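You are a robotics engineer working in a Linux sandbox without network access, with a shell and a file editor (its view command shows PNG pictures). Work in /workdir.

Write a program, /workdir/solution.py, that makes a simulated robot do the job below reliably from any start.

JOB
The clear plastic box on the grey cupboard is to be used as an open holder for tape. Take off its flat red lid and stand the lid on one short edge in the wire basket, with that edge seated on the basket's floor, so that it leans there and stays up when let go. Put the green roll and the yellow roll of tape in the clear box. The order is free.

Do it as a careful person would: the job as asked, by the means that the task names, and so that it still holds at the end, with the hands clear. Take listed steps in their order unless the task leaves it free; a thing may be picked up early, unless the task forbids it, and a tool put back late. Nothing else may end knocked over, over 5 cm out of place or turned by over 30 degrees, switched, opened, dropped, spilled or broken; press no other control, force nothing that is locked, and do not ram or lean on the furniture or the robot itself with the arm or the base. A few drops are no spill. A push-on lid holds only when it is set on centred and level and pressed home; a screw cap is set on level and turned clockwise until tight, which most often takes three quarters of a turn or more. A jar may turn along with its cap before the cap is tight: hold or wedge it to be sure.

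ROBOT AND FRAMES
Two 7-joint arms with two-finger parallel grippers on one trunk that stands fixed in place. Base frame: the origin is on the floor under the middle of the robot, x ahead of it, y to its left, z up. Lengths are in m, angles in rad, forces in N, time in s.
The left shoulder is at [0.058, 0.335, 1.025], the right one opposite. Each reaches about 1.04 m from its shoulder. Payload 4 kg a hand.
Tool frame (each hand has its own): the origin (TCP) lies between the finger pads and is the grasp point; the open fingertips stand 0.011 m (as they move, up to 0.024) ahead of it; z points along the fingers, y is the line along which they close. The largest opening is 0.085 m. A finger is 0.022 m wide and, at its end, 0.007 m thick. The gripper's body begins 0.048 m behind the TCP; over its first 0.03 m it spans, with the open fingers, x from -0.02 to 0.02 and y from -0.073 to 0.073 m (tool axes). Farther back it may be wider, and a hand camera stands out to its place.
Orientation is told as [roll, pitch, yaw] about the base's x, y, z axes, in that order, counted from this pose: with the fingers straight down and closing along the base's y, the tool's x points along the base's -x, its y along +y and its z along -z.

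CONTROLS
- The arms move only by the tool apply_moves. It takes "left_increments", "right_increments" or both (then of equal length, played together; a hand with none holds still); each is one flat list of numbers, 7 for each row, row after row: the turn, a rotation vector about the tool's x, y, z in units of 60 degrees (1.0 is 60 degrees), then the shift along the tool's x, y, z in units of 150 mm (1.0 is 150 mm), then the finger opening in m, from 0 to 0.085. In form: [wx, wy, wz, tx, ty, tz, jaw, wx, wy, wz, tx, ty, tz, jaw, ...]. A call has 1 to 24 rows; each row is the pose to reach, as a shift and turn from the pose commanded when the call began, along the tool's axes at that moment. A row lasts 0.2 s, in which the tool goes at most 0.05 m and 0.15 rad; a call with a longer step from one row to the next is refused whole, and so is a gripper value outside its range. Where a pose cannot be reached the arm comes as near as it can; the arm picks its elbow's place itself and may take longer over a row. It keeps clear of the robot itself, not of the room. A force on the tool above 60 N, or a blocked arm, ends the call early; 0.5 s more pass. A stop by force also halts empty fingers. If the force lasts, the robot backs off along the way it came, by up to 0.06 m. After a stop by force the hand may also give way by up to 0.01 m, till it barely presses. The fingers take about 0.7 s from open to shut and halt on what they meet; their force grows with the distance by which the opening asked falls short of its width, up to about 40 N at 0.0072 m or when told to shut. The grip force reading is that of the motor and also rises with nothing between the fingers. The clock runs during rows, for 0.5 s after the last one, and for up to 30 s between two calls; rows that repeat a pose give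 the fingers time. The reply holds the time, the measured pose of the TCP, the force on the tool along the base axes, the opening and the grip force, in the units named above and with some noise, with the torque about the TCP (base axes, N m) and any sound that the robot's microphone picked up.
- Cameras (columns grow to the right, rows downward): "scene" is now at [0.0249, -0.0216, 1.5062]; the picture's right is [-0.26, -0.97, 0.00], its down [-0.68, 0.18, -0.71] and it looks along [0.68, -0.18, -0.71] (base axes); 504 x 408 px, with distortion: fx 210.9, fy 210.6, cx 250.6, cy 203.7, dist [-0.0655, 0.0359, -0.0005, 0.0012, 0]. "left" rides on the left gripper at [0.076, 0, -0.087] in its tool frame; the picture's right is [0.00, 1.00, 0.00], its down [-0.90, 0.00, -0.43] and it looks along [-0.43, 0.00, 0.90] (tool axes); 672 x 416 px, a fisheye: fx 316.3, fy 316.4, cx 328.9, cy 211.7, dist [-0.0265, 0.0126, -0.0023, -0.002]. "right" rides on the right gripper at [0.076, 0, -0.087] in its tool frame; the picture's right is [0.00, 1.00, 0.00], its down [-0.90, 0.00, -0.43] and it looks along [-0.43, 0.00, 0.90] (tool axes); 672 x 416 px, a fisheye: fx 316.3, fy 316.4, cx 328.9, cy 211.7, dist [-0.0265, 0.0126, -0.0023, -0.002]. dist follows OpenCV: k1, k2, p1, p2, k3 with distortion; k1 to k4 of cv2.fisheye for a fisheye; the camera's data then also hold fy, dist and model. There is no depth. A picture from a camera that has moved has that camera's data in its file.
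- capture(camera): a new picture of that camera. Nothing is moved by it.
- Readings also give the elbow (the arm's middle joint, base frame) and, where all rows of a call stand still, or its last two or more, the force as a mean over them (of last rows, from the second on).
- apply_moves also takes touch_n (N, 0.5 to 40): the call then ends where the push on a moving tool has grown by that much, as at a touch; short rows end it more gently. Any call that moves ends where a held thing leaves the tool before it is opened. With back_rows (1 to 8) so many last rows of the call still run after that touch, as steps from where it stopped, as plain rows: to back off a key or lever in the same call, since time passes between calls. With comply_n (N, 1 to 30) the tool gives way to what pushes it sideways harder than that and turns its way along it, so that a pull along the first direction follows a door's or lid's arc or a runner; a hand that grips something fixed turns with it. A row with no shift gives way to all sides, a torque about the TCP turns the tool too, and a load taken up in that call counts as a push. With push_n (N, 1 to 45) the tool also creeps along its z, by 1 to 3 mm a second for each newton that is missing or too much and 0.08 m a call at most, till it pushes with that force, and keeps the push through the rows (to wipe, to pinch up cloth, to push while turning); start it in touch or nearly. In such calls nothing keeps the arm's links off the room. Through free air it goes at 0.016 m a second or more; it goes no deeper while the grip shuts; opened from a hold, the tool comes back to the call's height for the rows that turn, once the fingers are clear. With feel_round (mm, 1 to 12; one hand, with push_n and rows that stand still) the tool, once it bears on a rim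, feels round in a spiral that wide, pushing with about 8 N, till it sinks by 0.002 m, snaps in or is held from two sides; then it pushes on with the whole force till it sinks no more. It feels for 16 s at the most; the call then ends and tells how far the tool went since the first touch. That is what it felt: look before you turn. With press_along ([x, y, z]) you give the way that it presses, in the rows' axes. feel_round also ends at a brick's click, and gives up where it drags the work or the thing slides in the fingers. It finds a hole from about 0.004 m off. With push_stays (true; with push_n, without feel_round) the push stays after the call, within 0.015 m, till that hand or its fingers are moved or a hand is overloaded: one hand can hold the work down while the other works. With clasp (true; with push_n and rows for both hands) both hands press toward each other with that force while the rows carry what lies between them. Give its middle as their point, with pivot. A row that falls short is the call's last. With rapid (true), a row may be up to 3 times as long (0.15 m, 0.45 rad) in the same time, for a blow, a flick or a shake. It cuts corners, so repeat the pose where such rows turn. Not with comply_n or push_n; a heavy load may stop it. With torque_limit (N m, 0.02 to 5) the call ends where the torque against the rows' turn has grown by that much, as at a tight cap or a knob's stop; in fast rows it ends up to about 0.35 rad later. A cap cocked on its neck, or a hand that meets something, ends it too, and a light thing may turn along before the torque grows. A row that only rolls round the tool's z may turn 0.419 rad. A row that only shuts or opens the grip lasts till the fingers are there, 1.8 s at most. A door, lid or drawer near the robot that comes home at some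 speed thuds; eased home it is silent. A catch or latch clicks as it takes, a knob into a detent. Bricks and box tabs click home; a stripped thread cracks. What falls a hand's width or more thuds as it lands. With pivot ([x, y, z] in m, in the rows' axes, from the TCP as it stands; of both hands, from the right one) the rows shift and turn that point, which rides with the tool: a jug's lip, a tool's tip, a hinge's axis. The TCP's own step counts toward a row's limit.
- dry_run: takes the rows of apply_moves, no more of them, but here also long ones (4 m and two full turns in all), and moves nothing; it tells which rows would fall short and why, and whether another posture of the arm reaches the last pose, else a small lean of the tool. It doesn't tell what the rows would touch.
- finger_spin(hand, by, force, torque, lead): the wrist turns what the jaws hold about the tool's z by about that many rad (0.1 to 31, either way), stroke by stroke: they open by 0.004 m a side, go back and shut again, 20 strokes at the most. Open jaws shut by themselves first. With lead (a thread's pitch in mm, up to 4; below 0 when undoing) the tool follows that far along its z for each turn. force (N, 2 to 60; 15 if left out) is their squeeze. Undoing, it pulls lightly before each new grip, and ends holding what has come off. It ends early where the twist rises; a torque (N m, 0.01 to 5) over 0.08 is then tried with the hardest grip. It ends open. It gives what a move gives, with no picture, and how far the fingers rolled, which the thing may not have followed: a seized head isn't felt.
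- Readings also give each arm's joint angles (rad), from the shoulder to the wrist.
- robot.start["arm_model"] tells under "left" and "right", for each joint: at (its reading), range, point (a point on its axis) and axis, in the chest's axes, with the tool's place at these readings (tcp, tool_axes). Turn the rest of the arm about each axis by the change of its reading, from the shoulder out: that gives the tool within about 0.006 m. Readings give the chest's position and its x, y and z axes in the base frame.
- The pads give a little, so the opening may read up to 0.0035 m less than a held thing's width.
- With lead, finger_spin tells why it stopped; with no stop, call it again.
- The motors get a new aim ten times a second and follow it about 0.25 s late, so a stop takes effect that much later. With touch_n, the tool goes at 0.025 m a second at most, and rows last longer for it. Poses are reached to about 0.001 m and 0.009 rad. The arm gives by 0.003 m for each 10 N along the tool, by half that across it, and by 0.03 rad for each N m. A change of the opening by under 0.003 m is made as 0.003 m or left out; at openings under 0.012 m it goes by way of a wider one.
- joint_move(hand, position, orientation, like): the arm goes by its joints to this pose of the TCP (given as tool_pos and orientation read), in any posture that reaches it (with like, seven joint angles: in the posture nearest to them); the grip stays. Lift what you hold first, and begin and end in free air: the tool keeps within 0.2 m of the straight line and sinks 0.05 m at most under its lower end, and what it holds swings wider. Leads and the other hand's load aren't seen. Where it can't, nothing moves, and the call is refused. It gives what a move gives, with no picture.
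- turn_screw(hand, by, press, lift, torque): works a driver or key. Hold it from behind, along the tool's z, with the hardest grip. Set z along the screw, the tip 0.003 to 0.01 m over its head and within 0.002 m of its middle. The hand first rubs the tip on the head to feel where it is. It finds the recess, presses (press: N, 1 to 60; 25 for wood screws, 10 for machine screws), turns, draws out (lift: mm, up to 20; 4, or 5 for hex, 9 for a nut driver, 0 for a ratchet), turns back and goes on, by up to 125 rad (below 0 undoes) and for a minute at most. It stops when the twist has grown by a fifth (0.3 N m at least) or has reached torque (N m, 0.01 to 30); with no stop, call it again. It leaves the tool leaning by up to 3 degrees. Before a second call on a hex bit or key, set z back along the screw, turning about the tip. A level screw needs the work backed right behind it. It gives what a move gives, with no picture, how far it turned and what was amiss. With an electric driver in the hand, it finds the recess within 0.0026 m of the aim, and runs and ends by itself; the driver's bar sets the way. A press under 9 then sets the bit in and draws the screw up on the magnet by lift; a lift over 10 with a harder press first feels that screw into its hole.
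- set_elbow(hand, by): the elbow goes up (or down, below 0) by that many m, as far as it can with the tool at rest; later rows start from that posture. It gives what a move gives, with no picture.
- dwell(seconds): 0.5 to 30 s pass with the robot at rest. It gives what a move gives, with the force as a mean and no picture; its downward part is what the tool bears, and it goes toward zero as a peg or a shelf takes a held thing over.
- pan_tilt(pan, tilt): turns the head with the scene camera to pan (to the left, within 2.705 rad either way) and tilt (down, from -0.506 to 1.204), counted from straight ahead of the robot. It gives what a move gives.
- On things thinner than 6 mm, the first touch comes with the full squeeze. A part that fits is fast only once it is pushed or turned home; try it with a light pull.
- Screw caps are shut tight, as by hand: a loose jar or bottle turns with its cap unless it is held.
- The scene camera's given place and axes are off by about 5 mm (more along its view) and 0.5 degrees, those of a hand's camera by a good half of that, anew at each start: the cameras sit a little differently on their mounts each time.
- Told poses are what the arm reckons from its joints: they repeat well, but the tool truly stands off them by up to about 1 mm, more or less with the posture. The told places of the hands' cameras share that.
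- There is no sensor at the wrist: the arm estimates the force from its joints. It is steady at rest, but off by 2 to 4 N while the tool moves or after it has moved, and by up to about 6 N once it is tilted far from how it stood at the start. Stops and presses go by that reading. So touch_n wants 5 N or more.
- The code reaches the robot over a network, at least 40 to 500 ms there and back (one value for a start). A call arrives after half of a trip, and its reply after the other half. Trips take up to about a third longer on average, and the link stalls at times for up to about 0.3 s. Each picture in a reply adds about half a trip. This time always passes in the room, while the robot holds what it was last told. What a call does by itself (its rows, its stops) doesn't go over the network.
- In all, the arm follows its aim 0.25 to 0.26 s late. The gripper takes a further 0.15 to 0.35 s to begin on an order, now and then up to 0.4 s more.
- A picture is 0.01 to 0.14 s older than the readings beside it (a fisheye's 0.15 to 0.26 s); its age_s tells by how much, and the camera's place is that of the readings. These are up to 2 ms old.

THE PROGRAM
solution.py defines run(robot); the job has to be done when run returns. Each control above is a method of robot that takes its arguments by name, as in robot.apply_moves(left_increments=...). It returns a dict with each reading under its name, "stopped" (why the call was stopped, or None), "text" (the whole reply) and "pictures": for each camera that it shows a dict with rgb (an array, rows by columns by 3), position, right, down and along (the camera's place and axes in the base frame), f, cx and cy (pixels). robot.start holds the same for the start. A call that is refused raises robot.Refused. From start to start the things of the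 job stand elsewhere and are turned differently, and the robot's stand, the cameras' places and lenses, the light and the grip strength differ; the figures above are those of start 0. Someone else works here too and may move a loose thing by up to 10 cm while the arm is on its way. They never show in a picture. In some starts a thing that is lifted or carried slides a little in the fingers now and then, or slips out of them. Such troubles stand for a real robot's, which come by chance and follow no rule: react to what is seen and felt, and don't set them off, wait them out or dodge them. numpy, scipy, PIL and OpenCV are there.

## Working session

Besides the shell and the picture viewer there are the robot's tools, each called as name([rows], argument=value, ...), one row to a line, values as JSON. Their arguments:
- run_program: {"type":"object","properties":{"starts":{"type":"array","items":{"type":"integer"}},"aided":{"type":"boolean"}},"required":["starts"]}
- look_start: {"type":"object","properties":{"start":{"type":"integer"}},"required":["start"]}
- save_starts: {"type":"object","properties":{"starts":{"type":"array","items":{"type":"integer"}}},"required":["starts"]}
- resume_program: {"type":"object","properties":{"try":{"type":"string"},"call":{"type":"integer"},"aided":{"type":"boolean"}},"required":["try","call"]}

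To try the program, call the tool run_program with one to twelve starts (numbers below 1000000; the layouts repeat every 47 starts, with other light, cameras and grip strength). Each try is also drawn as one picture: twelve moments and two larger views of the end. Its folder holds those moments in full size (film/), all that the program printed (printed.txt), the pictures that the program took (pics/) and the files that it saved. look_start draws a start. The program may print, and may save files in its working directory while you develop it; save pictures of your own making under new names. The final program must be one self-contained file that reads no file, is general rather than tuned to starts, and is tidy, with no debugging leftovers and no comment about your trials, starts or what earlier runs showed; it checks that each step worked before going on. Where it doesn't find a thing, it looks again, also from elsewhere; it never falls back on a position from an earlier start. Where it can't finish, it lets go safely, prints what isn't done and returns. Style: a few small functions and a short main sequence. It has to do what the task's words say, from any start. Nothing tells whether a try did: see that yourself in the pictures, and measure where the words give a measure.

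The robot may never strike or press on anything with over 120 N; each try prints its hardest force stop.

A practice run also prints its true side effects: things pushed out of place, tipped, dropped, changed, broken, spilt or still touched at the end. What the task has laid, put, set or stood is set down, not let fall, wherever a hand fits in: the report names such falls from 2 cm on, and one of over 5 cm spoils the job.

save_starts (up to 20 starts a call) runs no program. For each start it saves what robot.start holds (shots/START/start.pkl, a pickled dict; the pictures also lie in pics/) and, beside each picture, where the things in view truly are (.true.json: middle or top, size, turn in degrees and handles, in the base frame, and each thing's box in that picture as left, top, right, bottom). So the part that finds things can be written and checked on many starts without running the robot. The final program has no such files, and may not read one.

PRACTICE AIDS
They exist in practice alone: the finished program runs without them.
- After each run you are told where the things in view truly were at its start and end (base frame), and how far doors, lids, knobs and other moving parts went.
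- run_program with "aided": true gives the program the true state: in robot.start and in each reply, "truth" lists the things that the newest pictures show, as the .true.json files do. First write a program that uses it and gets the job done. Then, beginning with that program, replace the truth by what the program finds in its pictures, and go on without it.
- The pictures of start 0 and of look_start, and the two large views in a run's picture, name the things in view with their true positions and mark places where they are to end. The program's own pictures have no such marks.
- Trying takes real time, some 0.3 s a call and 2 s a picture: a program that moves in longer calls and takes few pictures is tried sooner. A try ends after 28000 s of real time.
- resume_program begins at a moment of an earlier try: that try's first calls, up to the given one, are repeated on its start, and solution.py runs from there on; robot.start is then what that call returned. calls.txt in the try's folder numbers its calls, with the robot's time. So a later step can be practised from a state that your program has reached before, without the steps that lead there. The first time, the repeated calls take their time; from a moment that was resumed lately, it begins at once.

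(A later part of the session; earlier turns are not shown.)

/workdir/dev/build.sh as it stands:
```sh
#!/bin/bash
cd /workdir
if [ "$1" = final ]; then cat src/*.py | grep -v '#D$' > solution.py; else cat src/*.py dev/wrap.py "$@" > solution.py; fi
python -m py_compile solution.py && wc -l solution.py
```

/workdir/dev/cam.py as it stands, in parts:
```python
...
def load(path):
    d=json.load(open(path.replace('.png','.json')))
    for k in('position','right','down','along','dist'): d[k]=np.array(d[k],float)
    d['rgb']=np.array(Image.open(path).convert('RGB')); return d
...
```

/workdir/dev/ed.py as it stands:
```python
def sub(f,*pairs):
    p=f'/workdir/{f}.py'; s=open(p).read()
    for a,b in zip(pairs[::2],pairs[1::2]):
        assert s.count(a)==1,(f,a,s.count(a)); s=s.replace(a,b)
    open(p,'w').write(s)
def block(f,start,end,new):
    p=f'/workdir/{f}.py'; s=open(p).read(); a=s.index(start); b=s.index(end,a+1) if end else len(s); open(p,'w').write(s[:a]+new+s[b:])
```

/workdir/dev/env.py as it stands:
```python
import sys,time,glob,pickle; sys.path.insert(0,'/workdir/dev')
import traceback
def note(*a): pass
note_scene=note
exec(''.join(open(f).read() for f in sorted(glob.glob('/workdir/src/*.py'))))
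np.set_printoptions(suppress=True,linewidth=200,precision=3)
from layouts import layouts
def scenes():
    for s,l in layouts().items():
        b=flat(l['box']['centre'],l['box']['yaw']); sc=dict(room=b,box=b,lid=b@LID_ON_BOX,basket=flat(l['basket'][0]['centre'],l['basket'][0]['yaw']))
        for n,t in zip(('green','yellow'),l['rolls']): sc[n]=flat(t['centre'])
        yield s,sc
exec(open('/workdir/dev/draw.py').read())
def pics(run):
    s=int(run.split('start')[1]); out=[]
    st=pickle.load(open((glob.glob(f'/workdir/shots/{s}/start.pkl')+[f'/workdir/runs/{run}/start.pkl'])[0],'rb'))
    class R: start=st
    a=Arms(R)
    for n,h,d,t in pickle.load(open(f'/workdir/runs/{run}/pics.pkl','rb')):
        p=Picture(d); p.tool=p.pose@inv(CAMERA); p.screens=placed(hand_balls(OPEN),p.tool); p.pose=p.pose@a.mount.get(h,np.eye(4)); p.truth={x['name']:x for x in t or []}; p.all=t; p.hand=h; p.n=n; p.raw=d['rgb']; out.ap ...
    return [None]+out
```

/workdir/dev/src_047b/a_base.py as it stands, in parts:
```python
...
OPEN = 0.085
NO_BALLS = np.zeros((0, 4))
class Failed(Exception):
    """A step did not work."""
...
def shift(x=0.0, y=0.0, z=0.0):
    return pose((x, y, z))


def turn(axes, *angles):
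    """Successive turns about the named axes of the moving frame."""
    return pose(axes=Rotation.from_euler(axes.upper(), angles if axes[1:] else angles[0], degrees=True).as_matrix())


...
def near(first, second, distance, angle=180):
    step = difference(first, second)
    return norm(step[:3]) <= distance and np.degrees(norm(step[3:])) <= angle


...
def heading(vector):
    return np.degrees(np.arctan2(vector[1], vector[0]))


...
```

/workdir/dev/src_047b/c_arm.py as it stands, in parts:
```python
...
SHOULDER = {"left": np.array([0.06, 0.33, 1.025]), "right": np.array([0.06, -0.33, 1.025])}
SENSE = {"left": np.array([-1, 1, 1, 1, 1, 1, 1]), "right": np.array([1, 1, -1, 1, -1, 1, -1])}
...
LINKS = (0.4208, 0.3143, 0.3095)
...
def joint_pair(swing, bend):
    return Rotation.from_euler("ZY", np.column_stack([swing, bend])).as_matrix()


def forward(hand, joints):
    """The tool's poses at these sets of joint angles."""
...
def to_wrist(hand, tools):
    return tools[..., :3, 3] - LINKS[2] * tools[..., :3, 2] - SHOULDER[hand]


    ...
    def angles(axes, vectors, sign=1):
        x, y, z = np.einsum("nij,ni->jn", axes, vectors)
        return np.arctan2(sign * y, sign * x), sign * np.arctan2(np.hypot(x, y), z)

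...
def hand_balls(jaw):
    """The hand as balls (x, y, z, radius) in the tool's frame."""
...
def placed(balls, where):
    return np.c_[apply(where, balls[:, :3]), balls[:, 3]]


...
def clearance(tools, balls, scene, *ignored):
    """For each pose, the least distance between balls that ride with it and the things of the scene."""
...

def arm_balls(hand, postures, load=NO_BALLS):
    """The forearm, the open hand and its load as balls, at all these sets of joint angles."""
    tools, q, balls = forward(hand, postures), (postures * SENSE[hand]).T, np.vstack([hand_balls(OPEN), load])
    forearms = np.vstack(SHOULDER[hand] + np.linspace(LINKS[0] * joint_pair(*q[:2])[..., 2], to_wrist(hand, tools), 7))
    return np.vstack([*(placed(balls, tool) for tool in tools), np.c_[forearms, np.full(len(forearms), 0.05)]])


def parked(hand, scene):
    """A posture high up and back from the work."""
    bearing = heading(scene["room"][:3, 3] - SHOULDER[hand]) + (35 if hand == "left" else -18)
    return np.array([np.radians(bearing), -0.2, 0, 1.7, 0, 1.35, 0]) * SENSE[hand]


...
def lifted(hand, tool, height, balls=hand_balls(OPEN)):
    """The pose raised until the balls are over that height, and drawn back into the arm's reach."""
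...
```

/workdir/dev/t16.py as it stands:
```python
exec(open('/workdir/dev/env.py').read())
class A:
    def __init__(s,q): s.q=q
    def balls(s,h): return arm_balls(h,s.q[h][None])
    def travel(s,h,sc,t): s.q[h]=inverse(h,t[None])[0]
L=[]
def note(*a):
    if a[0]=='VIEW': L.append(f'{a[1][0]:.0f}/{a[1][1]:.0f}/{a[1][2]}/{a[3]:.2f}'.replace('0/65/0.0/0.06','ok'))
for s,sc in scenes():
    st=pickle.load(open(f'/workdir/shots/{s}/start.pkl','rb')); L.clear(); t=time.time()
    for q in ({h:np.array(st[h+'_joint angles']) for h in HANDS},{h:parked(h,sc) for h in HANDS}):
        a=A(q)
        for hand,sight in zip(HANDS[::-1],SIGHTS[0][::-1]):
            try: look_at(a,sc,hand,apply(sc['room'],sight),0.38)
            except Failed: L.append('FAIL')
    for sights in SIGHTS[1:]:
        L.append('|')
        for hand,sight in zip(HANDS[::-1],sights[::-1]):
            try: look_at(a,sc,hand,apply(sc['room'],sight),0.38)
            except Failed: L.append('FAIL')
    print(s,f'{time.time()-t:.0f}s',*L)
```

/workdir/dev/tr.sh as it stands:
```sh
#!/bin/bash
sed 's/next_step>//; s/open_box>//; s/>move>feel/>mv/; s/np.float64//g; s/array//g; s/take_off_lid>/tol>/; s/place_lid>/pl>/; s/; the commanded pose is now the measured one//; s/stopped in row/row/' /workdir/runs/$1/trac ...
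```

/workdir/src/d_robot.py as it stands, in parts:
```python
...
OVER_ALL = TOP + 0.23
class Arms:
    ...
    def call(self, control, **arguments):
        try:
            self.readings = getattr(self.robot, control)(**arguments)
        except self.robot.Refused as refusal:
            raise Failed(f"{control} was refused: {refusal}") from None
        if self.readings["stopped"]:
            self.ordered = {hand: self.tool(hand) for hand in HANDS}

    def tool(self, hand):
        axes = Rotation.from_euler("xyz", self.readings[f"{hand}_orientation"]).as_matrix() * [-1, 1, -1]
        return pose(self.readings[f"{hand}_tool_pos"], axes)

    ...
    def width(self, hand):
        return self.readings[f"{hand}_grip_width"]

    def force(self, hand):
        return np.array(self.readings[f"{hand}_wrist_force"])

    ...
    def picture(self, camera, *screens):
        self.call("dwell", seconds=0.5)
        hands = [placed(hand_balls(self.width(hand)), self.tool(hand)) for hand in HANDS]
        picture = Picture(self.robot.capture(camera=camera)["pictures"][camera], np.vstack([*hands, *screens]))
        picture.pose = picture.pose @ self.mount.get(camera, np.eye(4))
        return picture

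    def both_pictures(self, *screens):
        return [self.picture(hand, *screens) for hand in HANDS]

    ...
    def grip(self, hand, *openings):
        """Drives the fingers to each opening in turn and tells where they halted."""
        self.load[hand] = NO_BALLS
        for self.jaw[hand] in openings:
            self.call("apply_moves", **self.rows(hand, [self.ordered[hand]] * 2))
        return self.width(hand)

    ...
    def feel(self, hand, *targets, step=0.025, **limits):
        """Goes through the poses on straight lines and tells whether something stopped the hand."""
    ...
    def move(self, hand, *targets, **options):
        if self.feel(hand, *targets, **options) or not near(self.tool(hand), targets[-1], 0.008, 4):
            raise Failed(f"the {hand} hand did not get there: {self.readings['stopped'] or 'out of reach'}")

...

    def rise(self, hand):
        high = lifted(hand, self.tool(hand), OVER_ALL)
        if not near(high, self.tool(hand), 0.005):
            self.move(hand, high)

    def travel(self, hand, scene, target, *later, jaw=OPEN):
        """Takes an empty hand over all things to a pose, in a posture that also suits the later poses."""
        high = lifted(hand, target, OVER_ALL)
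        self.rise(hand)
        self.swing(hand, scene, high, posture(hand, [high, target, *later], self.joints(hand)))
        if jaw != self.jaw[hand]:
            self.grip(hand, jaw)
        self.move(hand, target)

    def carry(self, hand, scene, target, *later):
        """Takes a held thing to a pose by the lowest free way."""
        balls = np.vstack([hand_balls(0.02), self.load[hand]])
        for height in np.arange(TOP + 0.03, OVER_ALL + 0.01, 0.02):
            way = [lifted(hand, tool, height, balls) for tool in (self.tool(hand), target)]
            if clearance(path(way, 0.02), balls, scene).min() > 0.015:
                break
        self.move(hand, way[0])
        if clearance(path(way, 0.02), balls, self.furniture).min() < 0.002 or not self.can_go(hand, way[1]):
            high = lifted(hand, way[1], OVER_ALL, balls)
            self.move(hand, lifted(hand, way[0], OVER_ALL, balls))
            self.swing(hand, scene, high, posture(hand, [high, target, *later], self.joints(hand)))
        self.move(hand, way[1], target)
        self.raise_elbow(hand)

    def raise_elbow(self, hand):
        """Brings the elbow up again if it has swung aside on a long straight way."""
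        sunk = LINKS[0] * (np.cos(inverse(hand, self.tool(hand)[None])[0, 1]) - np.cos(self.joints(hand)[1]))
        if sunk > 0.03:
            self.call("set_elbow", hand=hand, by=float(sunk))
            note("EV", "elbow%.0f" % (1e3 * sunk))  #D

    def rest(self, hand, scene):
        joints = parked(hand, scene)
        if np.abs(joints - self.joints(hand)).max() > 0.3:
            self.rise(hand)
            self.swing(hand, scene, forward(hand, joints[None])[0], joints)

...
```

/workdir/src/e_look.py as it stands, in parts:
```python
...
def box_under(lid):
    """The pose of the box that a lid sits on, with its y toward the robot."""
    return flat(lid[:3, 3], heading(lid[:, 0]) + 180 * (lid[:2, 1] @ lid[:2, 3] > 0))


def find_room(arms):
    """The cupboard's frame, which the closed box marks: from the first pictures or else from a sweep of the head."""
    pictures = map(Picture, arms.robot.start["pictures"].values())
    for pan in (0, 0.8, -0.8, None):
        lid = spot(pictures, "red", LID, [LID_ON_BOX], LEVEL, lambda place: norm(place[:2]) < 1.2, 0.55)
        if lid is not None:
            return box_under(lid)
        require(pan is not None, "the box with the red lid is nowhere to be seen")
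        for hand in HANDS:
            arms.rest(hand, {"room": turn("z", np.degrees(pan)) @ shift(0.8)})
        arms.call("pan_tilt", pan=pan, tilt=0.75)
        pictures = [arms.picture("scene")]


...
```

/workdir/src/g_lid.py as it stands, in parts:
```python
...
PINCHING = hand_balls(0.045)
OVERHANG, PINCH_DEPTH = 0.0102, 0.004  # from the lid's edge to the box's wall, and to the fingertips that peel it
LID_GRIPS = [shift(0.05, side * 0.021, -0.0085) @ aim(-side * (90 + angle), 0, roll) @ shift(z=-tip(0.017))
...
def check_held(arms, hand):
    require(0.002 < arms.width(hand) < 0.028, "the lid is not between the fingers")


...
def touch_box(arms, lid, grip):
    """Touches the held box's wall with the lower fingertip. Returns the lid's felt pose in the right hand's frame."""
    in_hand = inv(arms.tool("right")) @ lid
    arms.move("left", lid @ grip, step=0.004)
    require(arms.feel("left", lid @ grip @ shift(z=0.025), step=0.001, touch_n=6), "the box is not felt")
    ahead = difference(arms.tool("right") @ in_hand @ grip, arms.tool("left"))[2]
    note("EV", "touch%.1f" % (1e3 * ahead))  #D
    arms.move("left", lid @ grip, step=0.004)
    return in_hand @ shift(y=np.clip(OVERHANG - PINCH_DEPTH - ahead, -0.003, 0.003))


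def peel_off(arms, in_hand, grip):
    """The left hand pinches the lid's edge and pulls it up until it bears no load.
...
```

```bash
cd /workdir && cat dev/t9.py | head -30; python dev/t9.py 047 048 2>&1 | tail -20
```

```text
exec(open('/workdir/dev/env.py').read())
import re
for d in sorted(sum((glob.glob(f'/workdir/runs/{a}*') for a in sys.argv[1:]),[])):
    fits=[]; out=[]
    for l in open(d+'/trace.txt'):
        l=l.replace('np.float64','').replace('array','')
        m=re.search(r'= lid (\[.*?\]) y(\S+) t(\d+)',l)
        if m: c=np.array(eval(m[1])); yaw=float(m[2]); t=float(m[3])
        if l.startswith('# fit follow'): fits.append(eval(l[l.index('('):]))
        if l.startswith('# open'):
            ang=np.degrees(np.arcsin(float(l.split()[2]))); yaw=yaw if -90<yaw<135 else yaw+180
            T=pose(c)@turn('zx',yaw,t)@shift(z=0.0085)
            nom=flat(fits[-2][0],fits[-2][1])@shift(0,-0.038)@turn('x',ang)@shift(0,0.038)@LID_ON_BOX
            out.append(f"\n   nominal{apply(inv(T),nom[:3,3]).round(4)*1e3} y{fits[-2][1]-yaw:.1f} close{apply(inv(T),fits[-1][0]).round(4)*1e3} y{fits[-1][1]-yaw:.1f}")
        m=re.search(r'peel_off>grip left p(\[.*?\]).* w(\S+)',l)
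        if m and float(m[2])<0.025:
            T2=pose(c)@turn('zx',yaw,t)@shift(z=0.0085); p=apply(inv(T2),eval(m[1])); out.append(f"depth {49-1e3*(p[1]-tip(0.017)):.1f} z{1e3*p[2]+8.5:.1f}")
        if l.startswith('# PEEL'): out.append('→'+l.split()[5][:5])
    print(d[-11:],*out)
047_start27 
   nominal[-0.6 -1.6  0.7] y0.4 close[ 1.3 -2.7  0.3] y-0.1 depth 6.7 z1.1 →-10.7 depth 4.2 z-2.8 →-6.25 depth 4.8 z-1.2 →-4.66
/047_start8 
   nominal[-0.7 -1.8  0.5] y0.4 close[ 2.3 -4.5 -1.9] y0.4 depth 3.4 z-0.3 →-0.95
/048_start1 
   nominal[-1.2  0.1  0.1] y0.3 close[ 0.8 -1.7 -2.2] y0.2 depth 3.7 z-0.5 →-1.80
048_start10 
   nominal[-3.3  0.4 -5.1] y-1.1 close[ 0.3  0.2 -0.9] y0.0 depth 5.0 z1.4 →-0.80
048_start12 
   nominal[-0.1 -0.2  0.2] y1.3 close[ 1.5 -0.6 -2. ] y0.4 depth 3.4 z-1.2 →-1.47
048_start14 
   nominal[-0.2 -0.3  0.2] y0.1 close[ 1.3 -0.3 -0.3] y-0.2 depth 4.1 z-0.6 →-2.48
048_start19 
   nominal[ 0.  -0.2  0.1] y0.6 close[ 2.4 -1.6 -0.3] y0.3 depth 4.1 z1.0 →-9.95 depth -2.5 z-18.9
048_start21 
   nominal[-0.3  0.5 -0. ] y-0.3 close[ 1.  -0.4 -0.7] y-0.2 depth 6.0 z0.5 →-10.4 depth 3.5 z-0.1 →1.378
048_start23 
   nominal[-0.8  1.  -0.1] y1.1 close[ 1.4 -0.4 -0.2] y0.2 depth 3.4 z-0.6 →2.226
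/048_start9 
   nominal[ 0.5  1.4 -0.2] y0.8 close[ 2.4  1.2 -0.6] y0.6 depth 5.4 z-0.3 →1.317
```

```bash
cd /workdir && python - <<'E'
exec(open('dev/ed.py').read())
block('src/g_lid','def peel_off','@contextmanager','''def peel_off(arms, in_hand, grip):
    """The left hand pinches the lid's edge and pulls it up until it bears no load.

    A fingertip that reaches too deep catches on the box's flange; then it puts the lid back and takes it less deep.
    """
    depth, pull, popped, unloaded, pinched = 0, 0.028, False, arms.force("left"), arms.tool("left")
    for _ in range(6):
        lid = arms.tool("right") @ in_hand
        low, out, high = (lid @ shift(0, y - depth, z) @ grip for y, z in ((0, 0), (0.002, 0.012), (0.002, pull)))
        if arms.jaw["left"]:
            arms.move("left", low, step=0.004)
            arms.grip("left", 0)
            check_held(arms, "left")
            pinched = arms.tool("left")
        arms.feel("left", out, high, step=0.003)
        popped |= "pop" in arms.readings.get("heard", "")
        note("PEEL", depth, pull, popped, (arms.force("left") - unloaded) @ lid[:3, 2], arms.width("left"))  #D
        if arms.width("left") < 0.012:
            depth += 0.0012
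        elif (unloaded - arms.force("left")) @ lid[:3, 2] < 6:
            return arms.move("left", shift(z=0.025) @ high, step=0.005)
        else:
            arms.feel("left", low, step=0.003)
            if not near(arms.tool("left"), pinched, 0.01):
                continue
            depth, pull = (depth - 0.0012, pull) if popped else (depth - 0.0007, pull + 0.008)
        arms.grip("left", 0.03)
    raise Failed("the lid does not come off")


''')
E
dev/build.sh
```

```text
1497 solution.py
```

run_program(starts=[1,24,25,26,28,29,31,32,33], aided=true)

```text
start 1: the program ran to its end; ended at 1099 s after 601 calls; force stops 0; side effects: none; picture: runs/049_start1/film.png
truly, at the start (base frame, m): store box middle [0.623, 0.523, 0.83], turned 90.0 degrees; lid middle [0.623, 0.523, 0.859], turned 90.0 degrees; wire basket middle [0.757, 0.665, 0.83], turned -176.0 degrees; insulating tape middle [0.438, 0.591, 0.809], turned -157.0 degrees; insulating tape middle [0.583, 0.378, 0.809], turned -53.0 degrees; buffed ring middle [0.496, 0.635, 0.801], turned -160.0 degrees; buffed ring middle [0.507, 0.668, 0.801], turned 100.0 degrees; buffed ring middle [0.495, 0.703, 0.801], turned 0.0 degrees; cleaner timer dial middle [0.53, 0.833, 0.862], turned to 0.0 degrees (shut 0.0, open 150.0)
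truly, at the end (base frame, m): store box middle [0.611, 0.51, 0.83], turned 69.0 degrees; lid middle [0.788, 0.673, 0.9], turned 90.0 degrees; wire basket middle [0.758, 0.667, 0.83], turned 173.0 degrees; insulating tape middle [0.624, 0.542, 0.813], turned -132.0 degrees; insulating tape middle [0.597, 0.474, 0.813], turned -133.0 degrees; buffed ring middle [0.496, 0.635, 0.801], turned -160.0 degrees; buffed ring middle [0.507, 0.668, 0.801], turned 100.0 degrees; buffed ring middle [0.495, 0.703, 0.801], turned 0.0 degrees; cleaner timer dial middle [0.53, 0.833, 0.862], turned to 0.0 degrees (shut 0.0, open 150.0); cleaner lid middle [0.621, 0.873, 0.926], turned to -0.0 degrees (shut 0.0, open 105.0); cleaner start key middle [0.54, 0.905, 0.856], slid to -0.0 (shut 0.0, open 0.002); ultrasonic cleaner middle [0.613, 0.873, 0.861], turned -90.0 degrees
truly, parts that move: cleaner timer dial turns from 0 (shut) to 150 (open) degrees: 0 at the start, 0 to 0 on the way, 0 at the end; cleaner start key slides from 0 (shut) to 2 (open) mm: -0 at the start, -0 to -0 on the way, -0 at the end; cleaner lid turns from 0 (shut) to 105 (open) degrees: -0 at the start, -0 to -0 on the way, -0 at the end; right low cupboard door turns from 0 (shut) to 108 (open) degrees: 0 at the start, 0 to 0 on the way, 0 at the end; top drawer slides from 0 (shut) to 315 (open) mm: 0 at the start, 0 to 0 on the way, 0 at the end
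Trouble: there is no free viewpoint
Trouble: there is no free viewpoint
Trouble: there is no free viewpoint
Trouble: there is no free viewpoint
Trouble: there is no free viewpoint
Trouble: there is no free viewpoint
Trouble: there is no free viewpoint
Trouble: there is no free viewpoint
Trouble: the lid does not stay up
The job is done.

start 24: the program ran to its end; ended at 384 s after 192 calls; force stops 0; side effects: none; picture: runs/049_start24/film.png
truly, at the start (base frame, m): store box middle [0.757, -0.022, 0.83], turned 47.0 degrees; lid middle [0.757, -0.022, 0.859], turned 47.0 degrees; wire basket middle [0.875, 0.09, 0.83], turned -53.0 degrees; insulating tape middle [0.692, 0.078, 0.809], turned -162.0 degrees; insulating tape middle [0.563, -0.134, 0.809], turned -141.0 degrees
truly, at the end (base frame, m): store box middle [0.758, -0.02, 0.83], turned 47.0 degrees; lid middle [0.851, 0.105, 0.9], turned -130.0 degrees; wire basket middle [0.875, 0.088, 0.83], turned -54.0 degrees; insulating tape middle [0.785, 0.007, 0.813], turned 150.0 degrees; insulating tape middle [0.732, -0.048, 0.813], turned 142.0 degrees; buffed ring middle [0.741, 0.147, 0.801], turned 157.0 degrees; buffed ring middle [0.772, 0.163, 0.801], turned 57.0 degrees; buffed ring middle [0.787, 0.197, 0.801], turned -43.0 degrees; cleaner timer dial middle [0.901, 0.268, 0.862], turned to 0.0 degrees (shut 0.0, open 150.0); cleaner lid middle [0.996, 0.234, 0.926], turned to -0.0 degrees (shut 0.0, open 105.0); cleaner start key middle [0.959, 0.313, 0.856], slid to -0.0 (shut 0.0, open 0.002); ultrasonic cleaner middle [0.989, 0.24, 0.861], turned -133.0 degrees
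truly, parts that move: cleaner timer dial turns from 0 (shut) to 150 (open) degrees: 0 at the start, 0 to 0 on the way, 0 at the end; cleaner lid turns from 0 (shut) to 105 (open) degrees: -0 at the start, -0 to -0 on the way, -0 at the end; cleaner start key slides from 0 (shut) to 2 (open) mm: -0 at the start, -0 to -0 on the way, -0 at the end; top drawer slides from 0 (shut) to 315 (open) mm: 0 at the start, 0 to 0 on the way, 0 at the end; right low cupboard door turns from 0 (shut) to 108 (open) degrees: 0 at the start, 0 to 0 on the way, 0 at the end
The job is done.

start 25: the program ran to its end; ended at 489 s after 264 calls; force stops 0; side effects: none; picture: runs/049_start25/film.png
truly, at the start (base frame, m): store box middle [0.815, -0.124, 0.83], turned 39.0 degrees; lid middle [0.815, -0.124, 0.859], turned 39.0 degrees; wire basket middle [0.96, -0.007, 0.83], turned -55.0 degrees; insulating tape middle [0.747, 0.02, 0.809], turned -134.0 degrees; insulating tape middle [0.597, -0.25, 0.809], turned -133.0 degrees
truly, at the end (base frame, m): store box middle [0.816, -0.123, 0.83], turned 38.0 degrees; lid middle [0.935, 0.011, 0.9], turned -136.0 degrees; wire basket middle [0.958, -0.007, 0.83], turned -55.0 degrees; insulating tape middle [0.847, -0.101, 0.813], turned -180.0 degrees; insulating tape middle [0.789, -0.142, 0.813], turned 117.0 degrees; buffed ring middle [0.823, 0.045, 0.801], turned 149.0 degrees; buffed ring middle [0.856, 0.057, 0.801], turned 49.0 degrees; buffed ring middle [0.876, 0.088, 0.801], turned -51.0 degrees; cleaner timer dial middle [0.999, 0.142, 0.862], turned to 0.0 degrees (shut 0.0, open 150.0); cleaner lid middle [1.088, 0.095, 0.926], turned to -0.0 degrees (shut 0.0, open 105.0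); cleaner start key middle [1.062, 0.179, 0.856], slid to -0.0 (shut 0.0, open 0.002); ultrasonic cleaner middle [1.082, 0.102, 0.861], turned -141.0 degrees
truly, parts that move: cleaner timer dial turns from 0 (shut) to 150 (open) degrees: 0 at the start, 0 to 0 on the way, 0 at the end; cleaner lid turns from 0 (shut) to 105 (open) degrees: -0 at the start, -0 to -0 on the way, -0 at the end; cleaner start key slides from 0 (shut) to 2 (open) mm: -0 at the start, -0 to -0 on the way, -0 at the end; top drawer slides from 0 (shut) to 315 (open) mm: 0 at the start, 0 to 0 on the way, 0 at the end; right low cupboard door turns from 0 (shut) to 108 (open) degrees: 0 at the start, 0 to 0 on the way, 0 at the end
Trouble: the right hand did not get there: stopped in row 6 (right hand): the held thing left the tool; the commanded pose is now the measured one
Trouble: the right hand did not get there: stopped in row 3 (right hand): the held thing left the tool; the commanded pose is now the measured one
The job is done.

start 26: the program ran to its end; ended at 390 s after 210 calls; force stops 0; side effects: none; picture: runs/049_start26/film.png
truly, at the start (base frame, m): store box middle [0.796, -0.047, 0.83], turned 45.0 degrees; lid middle [0.796, -0.047, 0.859], turned 45.0 degrees; wire basket middle [1.001, -0.031, 0.83], turned 19.0 degrees; insulating tape middle [0.683, 0.003, 0.809], turned 179.0 degrees; insulating tape middle [0.545, -0.194, 0.809], turned -18.0 degrees
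truly, at the end (base frame, m): store box middle [0.794, -0.046, 0.83], turned 44.0 degrees; lid middle [0.972, -0.03, 0.901], turned 105.0 degrees; wire basket middle [1.002, -0.029, 0.83], turned 20.0 degrees; insulating tape middle [0.82, -0.023, 0.813], turned -165.0 degrees; insulating tape middle [0.768, -0.071, 0.813], turned 97.0 degrees; buffed ring middle [0.785, 0.122, 0.801], turned 155.0 degrees; buffed ring middle [0.817, 0.137, 0.801], turned 55.0 degrees; buffed ring middle [0.832, 0.171, 0.801], turned -45.0 degrees; cleaner timer dial middle [0.949, 0.238, 0.862], turned to 0.0 degrees (shut 0.0, open 150.0); cleaner lid middle [1.042, 0.201, 0.926], turned to -0.0 degrees (shut 0.0, open 105.0); cleaner start key middle [1.007, 0.281, 0.856], slid to -0.0 (shut 0.0, open 0.002); ultrasonic cleaner middle [1.036, 0.207, 0.861], turned -135.0 degrees
truly, parts that move: cleaner timer dial turns from 0 (shut) to 150 (open) degrees: 0 at the start, 0 to 0 on the way, 0 at the end; cleaner lid turns from 0 (shut) to 105 (open) degrees: -0 at the start, -0 to -0 on the way, -0 at the end; cleaner start key slides from 0 (shut) to 2 (open) mm: -0 at the start, -0 to -0 on the way, -0 at the end; right low cupboard door turns from 0 (shut) to 108 (open) degrees: 0 at the start, 0 to 0 on the way, 0 at the end; top drawer slides from 0 (shut) to 315 (open) mm: 0 at the start, 0 to 0 on the way, 0 at the end
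The job is done.

start 28: the program ran to its end; ended at 460 s after 245 calls; force stops 0; side effects: none; picture: runs/049_start28/film.png
truly, at the start (base frame, m): store box middle [0.798, -0.003, 0.83], turned 45.0 degrees; lid middle [0.798, -0.003, 0.859], turned 45.0 degrees; wire basket middle [0.954, 0.079, 0.83], turned 110.0 degrees; insulating tape middle [0.545, -0.031, 0.809], turned -4.0 degrees; insulating tape middle [0.6, -0.139, 0.809], turned 0.0 degrees
truly, at the end (base frame, m): store box middle [0.777, -0.024, 0.83], turned 45.0 degrees; lid middle [0.954, 0.048, 0.901], turned 16.0 degrees; wire basket middle [0.953, 0.079, 0.83], turned 110.0 degrees; insulating tape middle [0.798, -0.002, 0.813], turned -51.0 degrees; insulating tape middle [0.719, -0.28, 0.809], turned -63.0 degrees
truly, parts that move: cleaner lid turns from 0 (shut) to 105 (open) degrees: -0 at the start, -0 to -0 on the way, -0 at the end; cleaner timer dial turns from 0 (shut) to 150 (open) degrees: 0 at the start, 0 to 0 on the way, 0 at the end; cleaner start key slides from 0 (shut) to 2 (open) mm: -0 at the start, -0 to -0 on the way, -0 at the end; top drawer slides from 0 (shut) to 315 (open) mm: 0 at the start, 0 to 0 on the way, 0 at the end; right low cupboard door turns from 0 (shut) to 108 (open) degrees: 0 at the start, 0 to 0 on the way, 0 at the end
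Trouble: the right arm finds no free way
Trouble: the right arm finds no free way
Trouble: the right arm finds no free way
Not done: the yellow roll is not in the box

start 29: the program ran to its end; ended at 441 s after 229 calls; force stops 0; side effects: none; picture: runs/049_start29/film.png
truly, at the start (base frame, m): store box middle [0.796, -0.129, 0.83], turned 40.0 degrees; lid middle [0.796, -0.129, 0.859], turned 40.0 degrees; wire basket middle [0.916, -0.202, 0.83], turned 107.0 degrees; insulating tape middle [0.703, -0.073, 0.809], turned -136.0 degrees; insulating tape middle [0.723, -0.263, 0.809], turned 94.0 degrees
truly, at the end (base frame, m): store box middle [0.797, -0.126, 0.83], turned 41.0 degrees; lid middle [0.899, -0.18, 0.9], turned -144.0 degrees; wire basket middle [0.916, -0.202, 0.83], turned 107.0 degrees; insulating tape middle [0.827, -0.101, 0.813], turned -58.0 degrees; insulating tape middle [0.772, -0.149, 0.813], turned -112.0 degrees; buffed ring middle [0.8, 0.041, 0.801], turned 150.0 degrees; buffed ring middle [0.833, 0.054, 0.801], turned 50.0 degrees; buffed ring middle [0.852, 0.085, 0.801], turned -50.0 degrees; cleaner timer dial middle [0.974, 0.142, 0.862], turned to 0.0 degrees (shut 0.0, open 150.0); cleaner lid middle [1.063, 0.097, 0.926], turned to -0.0 degrees (shut 0.0, open 105.0); cleaner start key middle [1.036, 0.18, 0.856], slid to -0.0 (shut 0.0, open 0.002); ultrasonic cleaner middle [1.058, 0.104, 0.861], turned -140.0 degrees
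truly, parts that move: cleaner timer dial turns from 0 (shut) to 150 (open) degrees: 0 at the start, 0 to 0 on the way, 0 at the end; cleaner lid turns from 0 (shut) to 105 (open) degrees: -0 at the start, -0 to -0 on the way, -0 at the end; cleaner start key slides from 0 (shut) to 2 (open) mm: -0 at the start, -0 to -0 on the way, -0 at the end; top drawer slides from 0 (shut) to 315 (open) mm: 0 at the start, 0 to 0 on the way, 0 at the end; right low cupboard door turns from 0 (shut) to 108 (open) degrees: 0 at the start, 0 to 0 on the way, 0 at the end
The job is done.

start 31: the program ran to its end; ended at 472 s after 253 calls; force stops 0; side effects: none; picture: runs/049_start31/film.png
truly, at the start (base frame, m): store box middle [0.837, -0.013, 0.83], turned 44.0 degrees; lid middle [0.837, -0.013, 0.859], turned 44.0 degrees; wire basket middle [0.936, -0.096, 0.83], turned -110.0 degrees; insulating tape middle [0.686, 0.003, 0.809], turned 78.0 degrees; insulating tape middle [0.617, -0.185, 0.809], turned 10.0 degrees
truly, at the end (base frame, m): store box middle [0.808, -0.035, 0.83], turned 43.0 degrees; lid middle [0.918, -0.119, 0.901], turned -23.0 degrees; wire basket middle [0.936, -0.095, 0.83], turned -109.0 degrees; insulating tape middle [0.837, -0.01, 0.813], turned 167.0 degrees; insulating tape middle [0.782, -0.058, 0.813], turned -151.0 degrees; buffed ring middle [0.828, 0.156, 0.801], turned 154.0 degrees; buffed ring middle [0.86, 0.171, 0.801], turned 54.0 degrees; buffed ring middle [0.876, 0.205, 0.801], turned -46.0 degrees; cleaner timer dial middle [0.993, 0.271, 0.862], turned to 0.0 degrees (shut 0.0, open 150.0); cleaner lid middle [1.086, 0.233, 0.926], turned to -0.0 degrees (shut 0.0, open 105.0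); ultrasonic cleaner middle [1.08, 0.239, 0.861], turned -136.0 degrees; cleaner start key middle [1.052, 0.313, 0.856], slid to -0.0 (shut 0.0, open 0.002)
truly, parts that move: cleaner lid turns from 0 (shut) to 105 (open) degrees: -0 at the start, -0 to -0 on the way, -0 at the end; cleaner timer dial turns from 0 (shut) to 150 (open) degrees: 0 at the start, 0 to 0 on the way, 0 at the end; cleaner start key slides from 0 (shut) to 2 (open) mm: -0 at the start, -0 to -0 on the way, -0 at the end; top drawer slides from 0 (shut) to 315 (open) mm: 0 at the start, 0 to 0 on the way, 0 at the end; right low cupboard door turns from 0 (shut) to 108 (open) degrees: 0 at the start, 0 to 0 on the way, 0 at the end
Trouble: the fingers missed the yellow roll
The job is done.

start 32: the program ran to its end; ended at 450 s after 219 calls; force stops 0; side effects: none; picture: runs/049_start32/film.png
truly, at the start (base frame, m): store box middle [0.831, 0.002, 0.83], turned 44.0 degrees; lid middle [0.831, 0.002, 0.859], turned 44.0 degrees; wire basket middle [1.014, 0.034, 0.83], turned 137.0 degrees; insulating tape middle [0.891, 0.126, 0.809], turned 127.0 degrees; insulating tape middle [0.555, -0.081, 0.809], turned 160.0 degrees
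truly, at the end (base frame, m): store box middle [0.839, 0.022, 0.83], turned 42.0 degrees; lid middle [0.989, 0.044, 0.9], turned -112.0 degrees; wire basket middle [1.014, 0.034, 0.83], turned 137.0 degrees; insulating tape middle [0.868, 0.048, 0.813], turned 138.0 degrees; insulating tape middle [0.815, -0.003, 0.813], turned 113.0 degrees; buffed ring middle [0.823, 0.171, 0.801], turned 154.0 degrees; buffed ring middle [0.854, 0.186, 0.801], turned 54.0 degrees; buffed ring middle [0.87, 0.219, 0.801], turned -46.0 degrees; cleaner timer dial middle [0.988, 0.284, 0.862], turned to 0.0 degrees (shut 0.0, open 150.0); cleaner lid middle [1.081, 0.246, 0.926], turned to -0.0 degrees (shut 0.0, open 105.0); ultrasonic cleaner middle [1.075, 0.252, 0.861], turned -136.0 degrees; cleaner start key middle [1.047, 0.327, 0.856], slid to -0.0 (shut 0.0, open 0.002)
truly, parts that move: cleaner lid turns from 0 (shut) to 105 (open) degrees: -0 at the start, -0 to -0 on the way, -0 at the end; cleaner timer dial turns from 0 (shut) to 150 (open) degrees: 0 at the start, 0 to 0 on the way, 0 at the end; cleaner start key slides from 0 (shut) to 2 (open) mm: -0 at the start, -0 to -0 on the way, -0 at the end; right low cupboard door turns from 0 (shut) to 108 (open) degrees: 0 at the start, 0 to 0 on the way, 0 at the end; top drawer slides from 0 (shut) to 315 (open) mm: 0 at the start, 0 to 0 on the way, 0 at the end
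Trouble: the left hand did not get there: stopped in row 3 (left hand): the held thing left the tool; the commanded pose is now the measured one
The job is done.

start 33: the program ran to its end; ended at 429 s after 232 calls; force stops 0; side effects: none; picture: runs/049_start33/film.png
truly, at the start (base frame, m): store box middle [0.757, 0.033, 0.83], turned 49.0 degrees; lid middle [0.757, 0.033, 0.859], turned 49.0 degrees; wire basket middle [0.883, -0.031, 0.83], turned -102.0 degrees; insulating tape middle [0.587, 0.059, 0.809], turned 85.0 degrees; insulating tape middle [0.562, -0.211, 0.809], turned 170.0 degrees
truly, at the end (base frame, m): store box middle [0.755, 0.034, 0.83], turned 50.0 degrees; lid middle [0.868, -0.055, 0.901], turned -16.0 degrees; wire basket middle [0.882, -0.029, 0.83], turned -101.0 degrees; insulating tape middle [0.778, 0.062, 0.813], turned 98.0 degrees; insulating tape middle [0.734, 0.006, 0.813], turned 112.0 degrees; buffed ring middle [0.733, 0.201, 0.801], turned 159.0 degrees; buffed ring middle [0.763, 0.219, 0.801], turned 59.0 degrees; buffed ring middle [0.776, 0.254, 0.801], turned -41.0 degrees; cleaner timer dial middle [0.887, 0.33, 0.862], turned to 0.0 degrees (shut 0.0, open 150.0); cleaner lid middle [0.983, 0.3, 0.926], turned to -0.0 degrees (shut 0.0, open 105.0); cleaner start key middle [0.942, 0.377, 0.856], slid to -0.0 (shut 0.0, open 0.002); ultrasonic cleaner middle [0.976, 0.306, 0.861], turned -131.0 degrees
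truly, parts that move: cleaner timer dial turns from 0 (shut) to 150 (open) degrees: 0 at the start, 0 to 0 on the way, 0 at the end; cleaner lid turns from 0 (shut) to 105 (open) degrees: -0 at the start, -0 to -0 on the way, -0 at the end; cleaner start key slides from 0 (shut) to 2 (open) mm: -0 at the start, -0 to -0 on the way, -0 at the end; right low cupboard door turns from 0 (shut) to 108 (open) degrees: 0 at the start, 0 to 0 on the way, 0 at the end; top drawer slides from 0 (shut) to 315 (open) mm: 0 at the start, 0 to 0 on the way, 0 at the end
Trouble: the fingers missed the yellow roll
The job is done.
```

```bash
cd /workdir; python dev/sum.py 049 | sed 's/!!there is no free viewpoint/!!NFV/g' | cut -c1-620; echo; Q=1 dev/tr.sh 049_start1 230 | grep -m1 -B9 'TROUBLE there is no free'; echo; Q=1 dev/tr.sh 049_start28 230 | grep -m1 -B7 'TROUBLE the right arm finds'; Q=1 dev/tr.sh 049_start28 230 | grep 'roll plan'
```

```text
049_start1 y/l b0 shove box left y/l b0 touch5.9 PEEL(0,T,-2N,0.017) g1/1 g3/3 g3/1 elbow146 REFUSED@194 REFUSED@196 REFUSED@197 REFUSED@199 REFUSED@201 !!NFV REFUSED@212 REFUSED@214 REFUSED@215 REFUSED@217 REFUSED@219 !!NFV REFUSED@230 REFUSED@232 REFUSED@233 REFUSED@235 REFUSED@237 !!NFV REFUSED@248 REFUSED@251 REFUSED@253 REFUSED@255 !!NFV REFUSED@266 REFUSED@268 REFUSED@269 REFUSED@271 REFUSED@273 !!NFV REFUSED@284 REFUSED@286 REFUSED@287 REFUSED@289 REFUSED@291 !!NFV REFUSED@302 REFUSED@304 REFUSED@305 REFUSED@307 REFUSED@309 !!NFV REFUSED@320 REFUSED@322 REFUSED@323 REFUSED@325 REFUSED@327 !!NFV REFUSED@329
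049_start24 touch7.7 PEEL(0,T,-12N,0.017) PEEL(0,T,-2N,0.017) g2/3 g3/4 g4/4 g0/0 g1/0 s[38,-14,18,-121,8,-11] o[40,-15,18,-121,10,-9] g/r b4 y/r b3
049_start25 y/r STOP@29:move_roll>carry>move:the held thing left the tool !!the right hand did not get there: stopped in row 6 (right hand): the held thing  touch7.8 PEEL(0,T,-11N,0.017) PEEL(-0.001,T,-0N,0.017) g1/1 g2/1 g1/1 g0/0 g0/0 s[38,-14,18,-121,8,-11] o[38,-14,18,-121,9,-10] g/r STOP@173:move_roll>carry>move:the held thing left the tool !!the right hand did not get there: stopped in row 3 (right hand): the held thing  g/r b2 y/r b2
049_start26 touch7.3 PEEL(0,T,2N,0.017) g1/1 g2/1 g3/1 g3/1 g0/1 g2/0 s[37,-14,19,-121,8,-11] o[37,-14,18,-121,8,-11] g/r b1 y/r b2
049_start28 y/r b0 touch6.9 PEEL(0,T,-14N,0.017) PEEL(-0.001,T,-1N,0.017) g1/1 g1/1 g4/3 g0/0 g0/0 s[38,-14,19,-121,8,-11] o[37,-13,18,-121,8,-11] g/r b2 y/r !!the right arm finds no free way y/r !!the right arm finds no free way y/r !!the right arm finds no free way
049_start29 y/r b0 touch6.6 PEEL(0,T,-1N,0.017) g1/1 g1/1 g1/1 g1/1 g0/0 s[37,-13,19,-121,8,-11] o[38,-13,18,-123,10,-9] g/r b3 y/r b4
049_start31 y/r !!the fingers missed the yellow roll y/r b0 touch6.6 PEEL(0,T,-0N,0.017) g3/1 g1/2 elbow74 g2/1 g1/0 g0/0 s[38,-15,19,-121,8,-11] o[37,-15,19,-121,8,-11] g/r b4 y/r b2
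049_start32 touch8.4 PEEL(0,T,1N,0.017) STOP@40:open_box>take_off_lid>box_tipped:the held thing left the tool g2/1 g3/3 g1/1 g1/1 g1/0 s[36,-15,18,-121,7,-11] o[38,-14,17,-122,9,-9] g/l b4 y/l STOP@167:move_roll>carry>move:the held thing left the tool !!the left hand did not get there: stopped in row 3 (left hand): the held thing le y/l b4
049_start33 touch7.6 PEEL(0,T,-15N,0.017) PEEL(-0.001,T,-12N,0.017) PEEL(-0.002,T,0N,0.017) g4/4 g1/1 elbow70 g1/1 g1/0 g0/0 s[38,-14,19,-121,8,-11] o[38,-14,19,-121,8,-11] g/l b1 y/l !!the fingers missed the yellow roll y/l b4

195 t389.6 pl>sight_basket>look_at>travel>swing>mv right p[0.4351,0.3739,1.355] F[1.1,1.5,-2.5] w0.0853 g0.1 q[1.4,0.6,0.0,0.9,1.3,0.8,-1.5] X{'right hand out of reach, approached as far as the arm can': 'row 11 (row 11: the arm w
196 apply_moves pl>sight_basket>look_at>travel>swing>mv REFUSED row 1 steps farther than a row can; nothing moved
# VIEW [-20.    25.     0.45] 1.998 0.021
197 joint_move pl>sight_basket>look_at>travel>swing REFUSED it found no way there; nothing moved
198 t392.7 pl>sight_basket>look_at>travel>swing>mv right p[0.2273,0.3772,1.374] F[2.8,2.7,-2.5] w0.0853 g0.1 q[1.6,0.5,-0.2,1.1,1.6,1.0,-1.8]
199 joint_move pl>sight_basket>look_at>travel>swing REFUSED it found no way there; nothing moved
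200 t395.2 pl>sight_basket>look_at>travel>swing>mv right p[0.1867,0.3656,1.3033] F[2.6,2.2,-2.5] w0.0853 g0.1 q[1.4,0.6,-0.6,1.4,2.0,1.3,-2.0]
201 joint_move pl>sight_basket>look_at>travel>swing REFUSED it found no way there; nothing moved
202 t396.4 pl>sight_basket>look_at>travel>swing>mv right p[0.2161,0.3598,1.2607] F[2.7,1.7,-2.3] w0.0853 g0.1 q[1.4,0.6,-0.5,1.5,2.0,1.3,-2.1] X{'right hand out of reach, approached as far as the arm can': 'row 3 (row 3: the arm w
# TROUBLE there is no free viewpoint

# fit spot 1.0 (([ 0.7198, -0.2848,  0.8   ]), (96.4), ([-0., -0.,  1.]))
# SCENE box[-30, 5, 0]y1z1.00 basket[169, -50, 0]y65z1.00 yellow[-252, -144, 0]y52z1.00 lid[149, -79, 102]y151z0.13 green[1, -2, 0]y-2z1.00 missing 
# roll plan yellow right 0.019 -0.99 -0.978 [-0.1045  0.2741  0.956  -0.036  -0.      0.0131]
197 t364.9 move_roll>rest>rise>mv left p[0.6571,0.1432,1.0443] F[-0.5,-0.6,-2.1] w0.0847 g0.0 q[-0.1,0.4,-0.5,1.9,1.3,0.2,-1.2]
198 t367.7 move_roll>rest>swing left p[0.5695,0.3986,1.1215] F[-0.2,1.1,-1.7] w0.0847 g0.0 q[-0.2,0.1,-0.3,1.8,0.6,0.8,-0.6]
199 t370.3 move_roll>rest>swing left p[0.3729,0.3886,1.1633] F[-0.1,0.4,-2.9] w0.0847 g0.1 q[-0.2,-0.2,0.0,1.7,0.0,1.3,-0.0]
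200 t371.1 move_roll>travel>rise>mv right p[0.4332,-0.1477,1.0442] F[1.6,0.5,0.7] w0.0852 g0.1 q[-1.4,0.2,-2.2,2.4,1.5,0.5,-1.8]
# TROUBLE the right arm finds no free way
# roll plan yellow right 0.019 -1.0 -1.0 [ 0.   -0.    1.   -0.25 -0.14 -0.  ]
# roll plan green right 0.019 -0.99 -0.964 [-0.2079  0.      0.9781  0.036  -0.      0.0104]
# roll plan yellow right 0.019 -0.99 -0.978 [-0.1045  0.2741  0.956  -0.036  -0.      0.0131]
# roll plan yellow right 0.019 -0.99 -0.978 [-0.1045  0.2741  0.956  -0.036  -0.      0.0131]
# roll plan yellow right 0.019 -0.99 -0.978 [-0.1045  0.2741  0.956  -0.036   0.      0.0131]
```

```bash
cd /workdir && Q=1 dev/tr.sh 049_start1 330 | grep -m1 -A12 'raise_elbow' | cut -c1-330; grep -m3 SCENE runs/049_start1/trace.txt | tail -1;  python dev/t9.py 049 | sed 's/close.*y[-0-9.]* depth/depth/' | paste - - | cut -c1-170; grep -h 'EV touch' runs/049*/trace.txt | tr '\n' ' '
```

```text
191 t381.5 pl>sight_basket>carry>raise_elbow left p[0.7646,0.6457,1.0564] F[0.2,0.6,0.1] w0.0164 g33.7 q[0.2,0.9,0.5,1.2,1.3,0.9,-2.2]
# EV elbow146
# VIEW [-25.   35.    0.2] 2.148 0.06
192 t384.4 pl>sight_basket>look_at>travel>swing right p[0.3509,0.0364,1.5227] F[1.0,1.3,-2.0] w0.0853 g0.1 q[1.1,-0.1,-0.1,1.0,0.5,1.2,-0.5]
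193 t386.8 pl>sight_basket>look_at>travel>swing right p[0.3798,0.2514,1.5849] F[2.2,2.3,-2.5] w0.0853 g0.1 q[1.3,0.4,-0.2,0.5,1.1,1.0,-1.0]
194 joint_move pl>sight_basket>look_at>travel>swing REFUSED it found no way there; nothing moved
195 t389.6 pl>sight_basket>look_at>travel>swing>mv right p[0.4351,0.3739,1.355] F[1.1,1.5,-2.5] w0.0853 g0.1 q[1.4,0.6,0.0,0.9,1.3,0.8,-1.5] X{'right hand out of reach, approached as far as the arm can': 'row 11 (row 11: the arm would meet the other arm; short by 0.005 m and 0.0 rad)'}
196 apply_moves pl>sight_basket>look_at>travel>swing>mv REFUSED row 1 steps farther than a row can; nothing moved
# VIEW [-20.    25.     0.45] 1.998 0.021
197 joint_move pl>sight_basket>look_at>travel>swing REFUSED it found no way there; nothing moved
198 t392.7 pl>sight_basket>look_at>travel>swing>mv right p[0.2273,0.3772,1.374] F[2.8,2.7,-2.5] w0.0853 g0.1 q[1.6,0.5,-0.2,1.1,1.6,1.0,-1.8]
199 joint_move pl>sight_basket>look_at>travel>swing REFUSED it found no way there; nothing moved
200 t395.2 pl>sight_basket>look_at>travel>swing>mv right p[0.1867,0.3656,1.3033] F[2.6,2.2,-2.5] w0.0853 g0.1 q[1.4,0.6,-0.6,1.4,2.0,1.3,-2.0]
# SCENE lid[-13, 14, 68]y-21z1.00 box[-13, 14, 0]y-21z1.00 basket[142, -131, 0]y-86z1.00 green[68, 185, 0]y-43z1.00 yellow[-250, 140, 0]y-34z1.00 missing 
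/049_start1 	   nominal[-0.8 -0.8  0.3] y0.0 depth 3.5 z-0.9 →-1.63
049_start24 	   nominal[-0.9 -0.1  0.1] y-0.3 depth 5.0 z-0.6 →-12.1 →-1.72
049_start25 	   nominal[-0.6  0.5  0. ] y-0.2 depth 5.6 z-1.2 →-11.2 depth 4.1 z-1.2 →-0.28
049_start26 	   nominal[1.1 0.4 0. ] y0.3 depth 4.8 z-0.4 →2.376
049_start28 	   nominal[-1.2 -0.1  0.1] y-0.5 depth 4.9 z-0.1 →-13.9 depth 4.8 z-0.6 →-0.86
049_start29 	   nominal[0.7 0.2 0.1] y0.0 depth 4.0 z0.3 →-1.43
049_start31 	   nominal[-1.6 -0.9  0.3] y0.3 depth 4.0 z0.4 →-0.11
049_start32 	   nominal[-1.1  0.8 -0.1] y0.2 depth 3.7 z-0.7 →0.82
049_start33 	   nominal[-0.5 -3.7  1.4] y-0.3 depth 6.2 z2.6 →-14.8 depth 6.6 z-0.6 →-12.1 depth 4.9 z-2.3 →0.007
# EV touch5.9 # EV touch7.7 # EV touch7.8 # EV touch7.3 # EV touch6.9 # EV touch6.6 # EV touch6.6 # EV touch8.4 # EV touch7.6 
```

```bash
cd /workdir && python - <<'E'
exec(open('dev/ed.py').read())
block('src/c_arm','def arm_balls','def parked','''def arm_balls(hand, postures, load=NO_BALLS):
    """The arm, the open hand and its load as balls, at all these sets of joint angles."""
    tools, q, balls = forward(hand, postures), (postures * SENSE[hand]).T, np.vstack([hand_balls(OPEN), load])
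    elbows = LINKS[0] * joint_pair(*q[:2])[..., 2]
    limbs = SHOULDER[hand] + np.vstack([*np.linspace(0, elbows, 7), *np.linspace(elbows, to_wrist(hand, tools), 7)])
    return np.vstack([*(placed(balls, tool) for tool in tools), np.c_[limbs, np.full(len(limbs), 0.05)]])


''')
sub('src/d_robot','''            if self.readings["stopped"]:
                return True
''','''            if self.readings["stopped"] or not near(self.ordered[hand], part[-1], 0.004, 2):
                return True
''',
'''    def rise(self, hand):
        high = lifted(hand, self.tool(hand), OVER_ALL)
''','''    def aloft(self, hand, tool):
        """The pose raised, with the hand's load, over all things and drawn clear of the wall."""
        balls = np.vstack([hand_balls(OPEN), self.load[hand]])
        high = lifted(hand, tool, OVER_ALL, balls)
        for room in self.furniture.values():
            high = shift(*room[:2, 1] * max(0, 0.03 - clearance(high[None], balls, self.furniture)[0])) @ high
        return high

    def rise(self, hand):
        high = self.aloft(hand, self.tool(hand))
''','''        high = lifted(hand, target, OVER_ALL)
''','''        high = self.aloft(hand, target)
''','''            high = lifted(hand, way[1], OVER_ALL, balls)
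            self.move(hand, lifted(hand, way[0], OVER_ALL, balls))
''','''            high = self.aloft(hand, way[1])
            self.rise(hand)
''','by=float(sunk))','by=float(sunk) + 0.05)')
sub('src/g_lid','0.0102, 0.004','0.0106, 0.004','np.clip(OVERHANG - PINCH_DEPTH - ahead, -0.003, 0.003)','0.7 * np.clip(OVERHANG - PINCH_DEPTH - ahead, -0.004, 0.004)')
E
time python dev/t2.py 1 3 16 17 18 21| sed 's/ store.*//; s/ ho\[[^]]*\]//g; s/ tip[^ ]*//; s/ ASIDE[^ ]*//' ; python dev/t16.py | sed -n '2p;17p'
```

```text
1 5s SHOVE:box/l/18/-21 V[30.  25.   0.3]1.92/0.055 stand/l
3 2s V[-40.   25.    0.1]2.22/0.052 stand/r
16 5s SHOVE:box/l/0/-21 V[ 5.  35.   0.1]2.46/0.060 stand/l
17 2s V[-40.   35.    0.2]2.23/0.060 stand/r
18 2s V[-50.   35.    0.1]2.33/0.053 stand/r
21 1s V[-40.    35.     0.05]2.49/0.060 stand/r
1 3s ok 1ok ok 1ok | ok -15/65/0.0/0.06 | ok ok
16 2s ok ok ok ok | ok ok | ok ok
real	0m17.391s
user	0m16.962s
sys	0m0.387s
```

```bash
cd /workdir && python - <<'E'
exec(open('dev/ed.py').read())
sub('src/c_arm','''def parked(hand, scene):
    """A posture high up and back from the work."""
    bearing = heading(scene["room"][:3, 3] - SHOULDER[hand])''','''def parked(hand, work):
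    """A posture high up and back from the place of the work."""
    bearing = heading(work - SHOULDER[hand])''')
sub('src/d_robot','''    def rest(self, hand, scene):
        joints = parked(hand, scene)
''','''    def rest(self, hand, scene, work=None):
        joints = parked(hand, scene["room"][:3, 3] if work is None else work)
''')
sub('src/e_look','''            arms.rest(hand, {"room": turn("z", np.degrees(pan)) @ shift(0.8)})
        arms.call("pan_tilt", pan=pan, tilt=0.75)
        pictures = [arms.picture("scene")]
''','''            arms.rest(hand, {}, 0.8 * np.array([np.cos(pan), np.sin(pan), 1]))
        arms.call("pan_tilt", pan=pan, tilt=0.75)
        pictures = [arms.picture("scene"), *arms.both_pictures()]
''','(0, 0.8, -0.8, None)','(0, 0.7, -0.7, None)')
sub('dev/t16','parked(h,sc)',"parked(h,sc['room'][:3,3])")
E
cat > dev/x7.py <<'E'
_find=find_room; _spot=spot
def find_room(arms):
    global spot
    got=[]
    def spot(*a):
        lid=_spot(*a); got.append(lid); note('EV',None if lid is None else '%.3f,%.3f,%.0f'%(*lid[:2,3],heading(box_under(lid)[:,0])))
    with suppress(Failed): _find(arms)
    spot=_spot
    return box_under(next(l for l in got[1:] if l is not None))
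E
dev/build.sh dev/x7.py
```

```text
1515 solution.py
```

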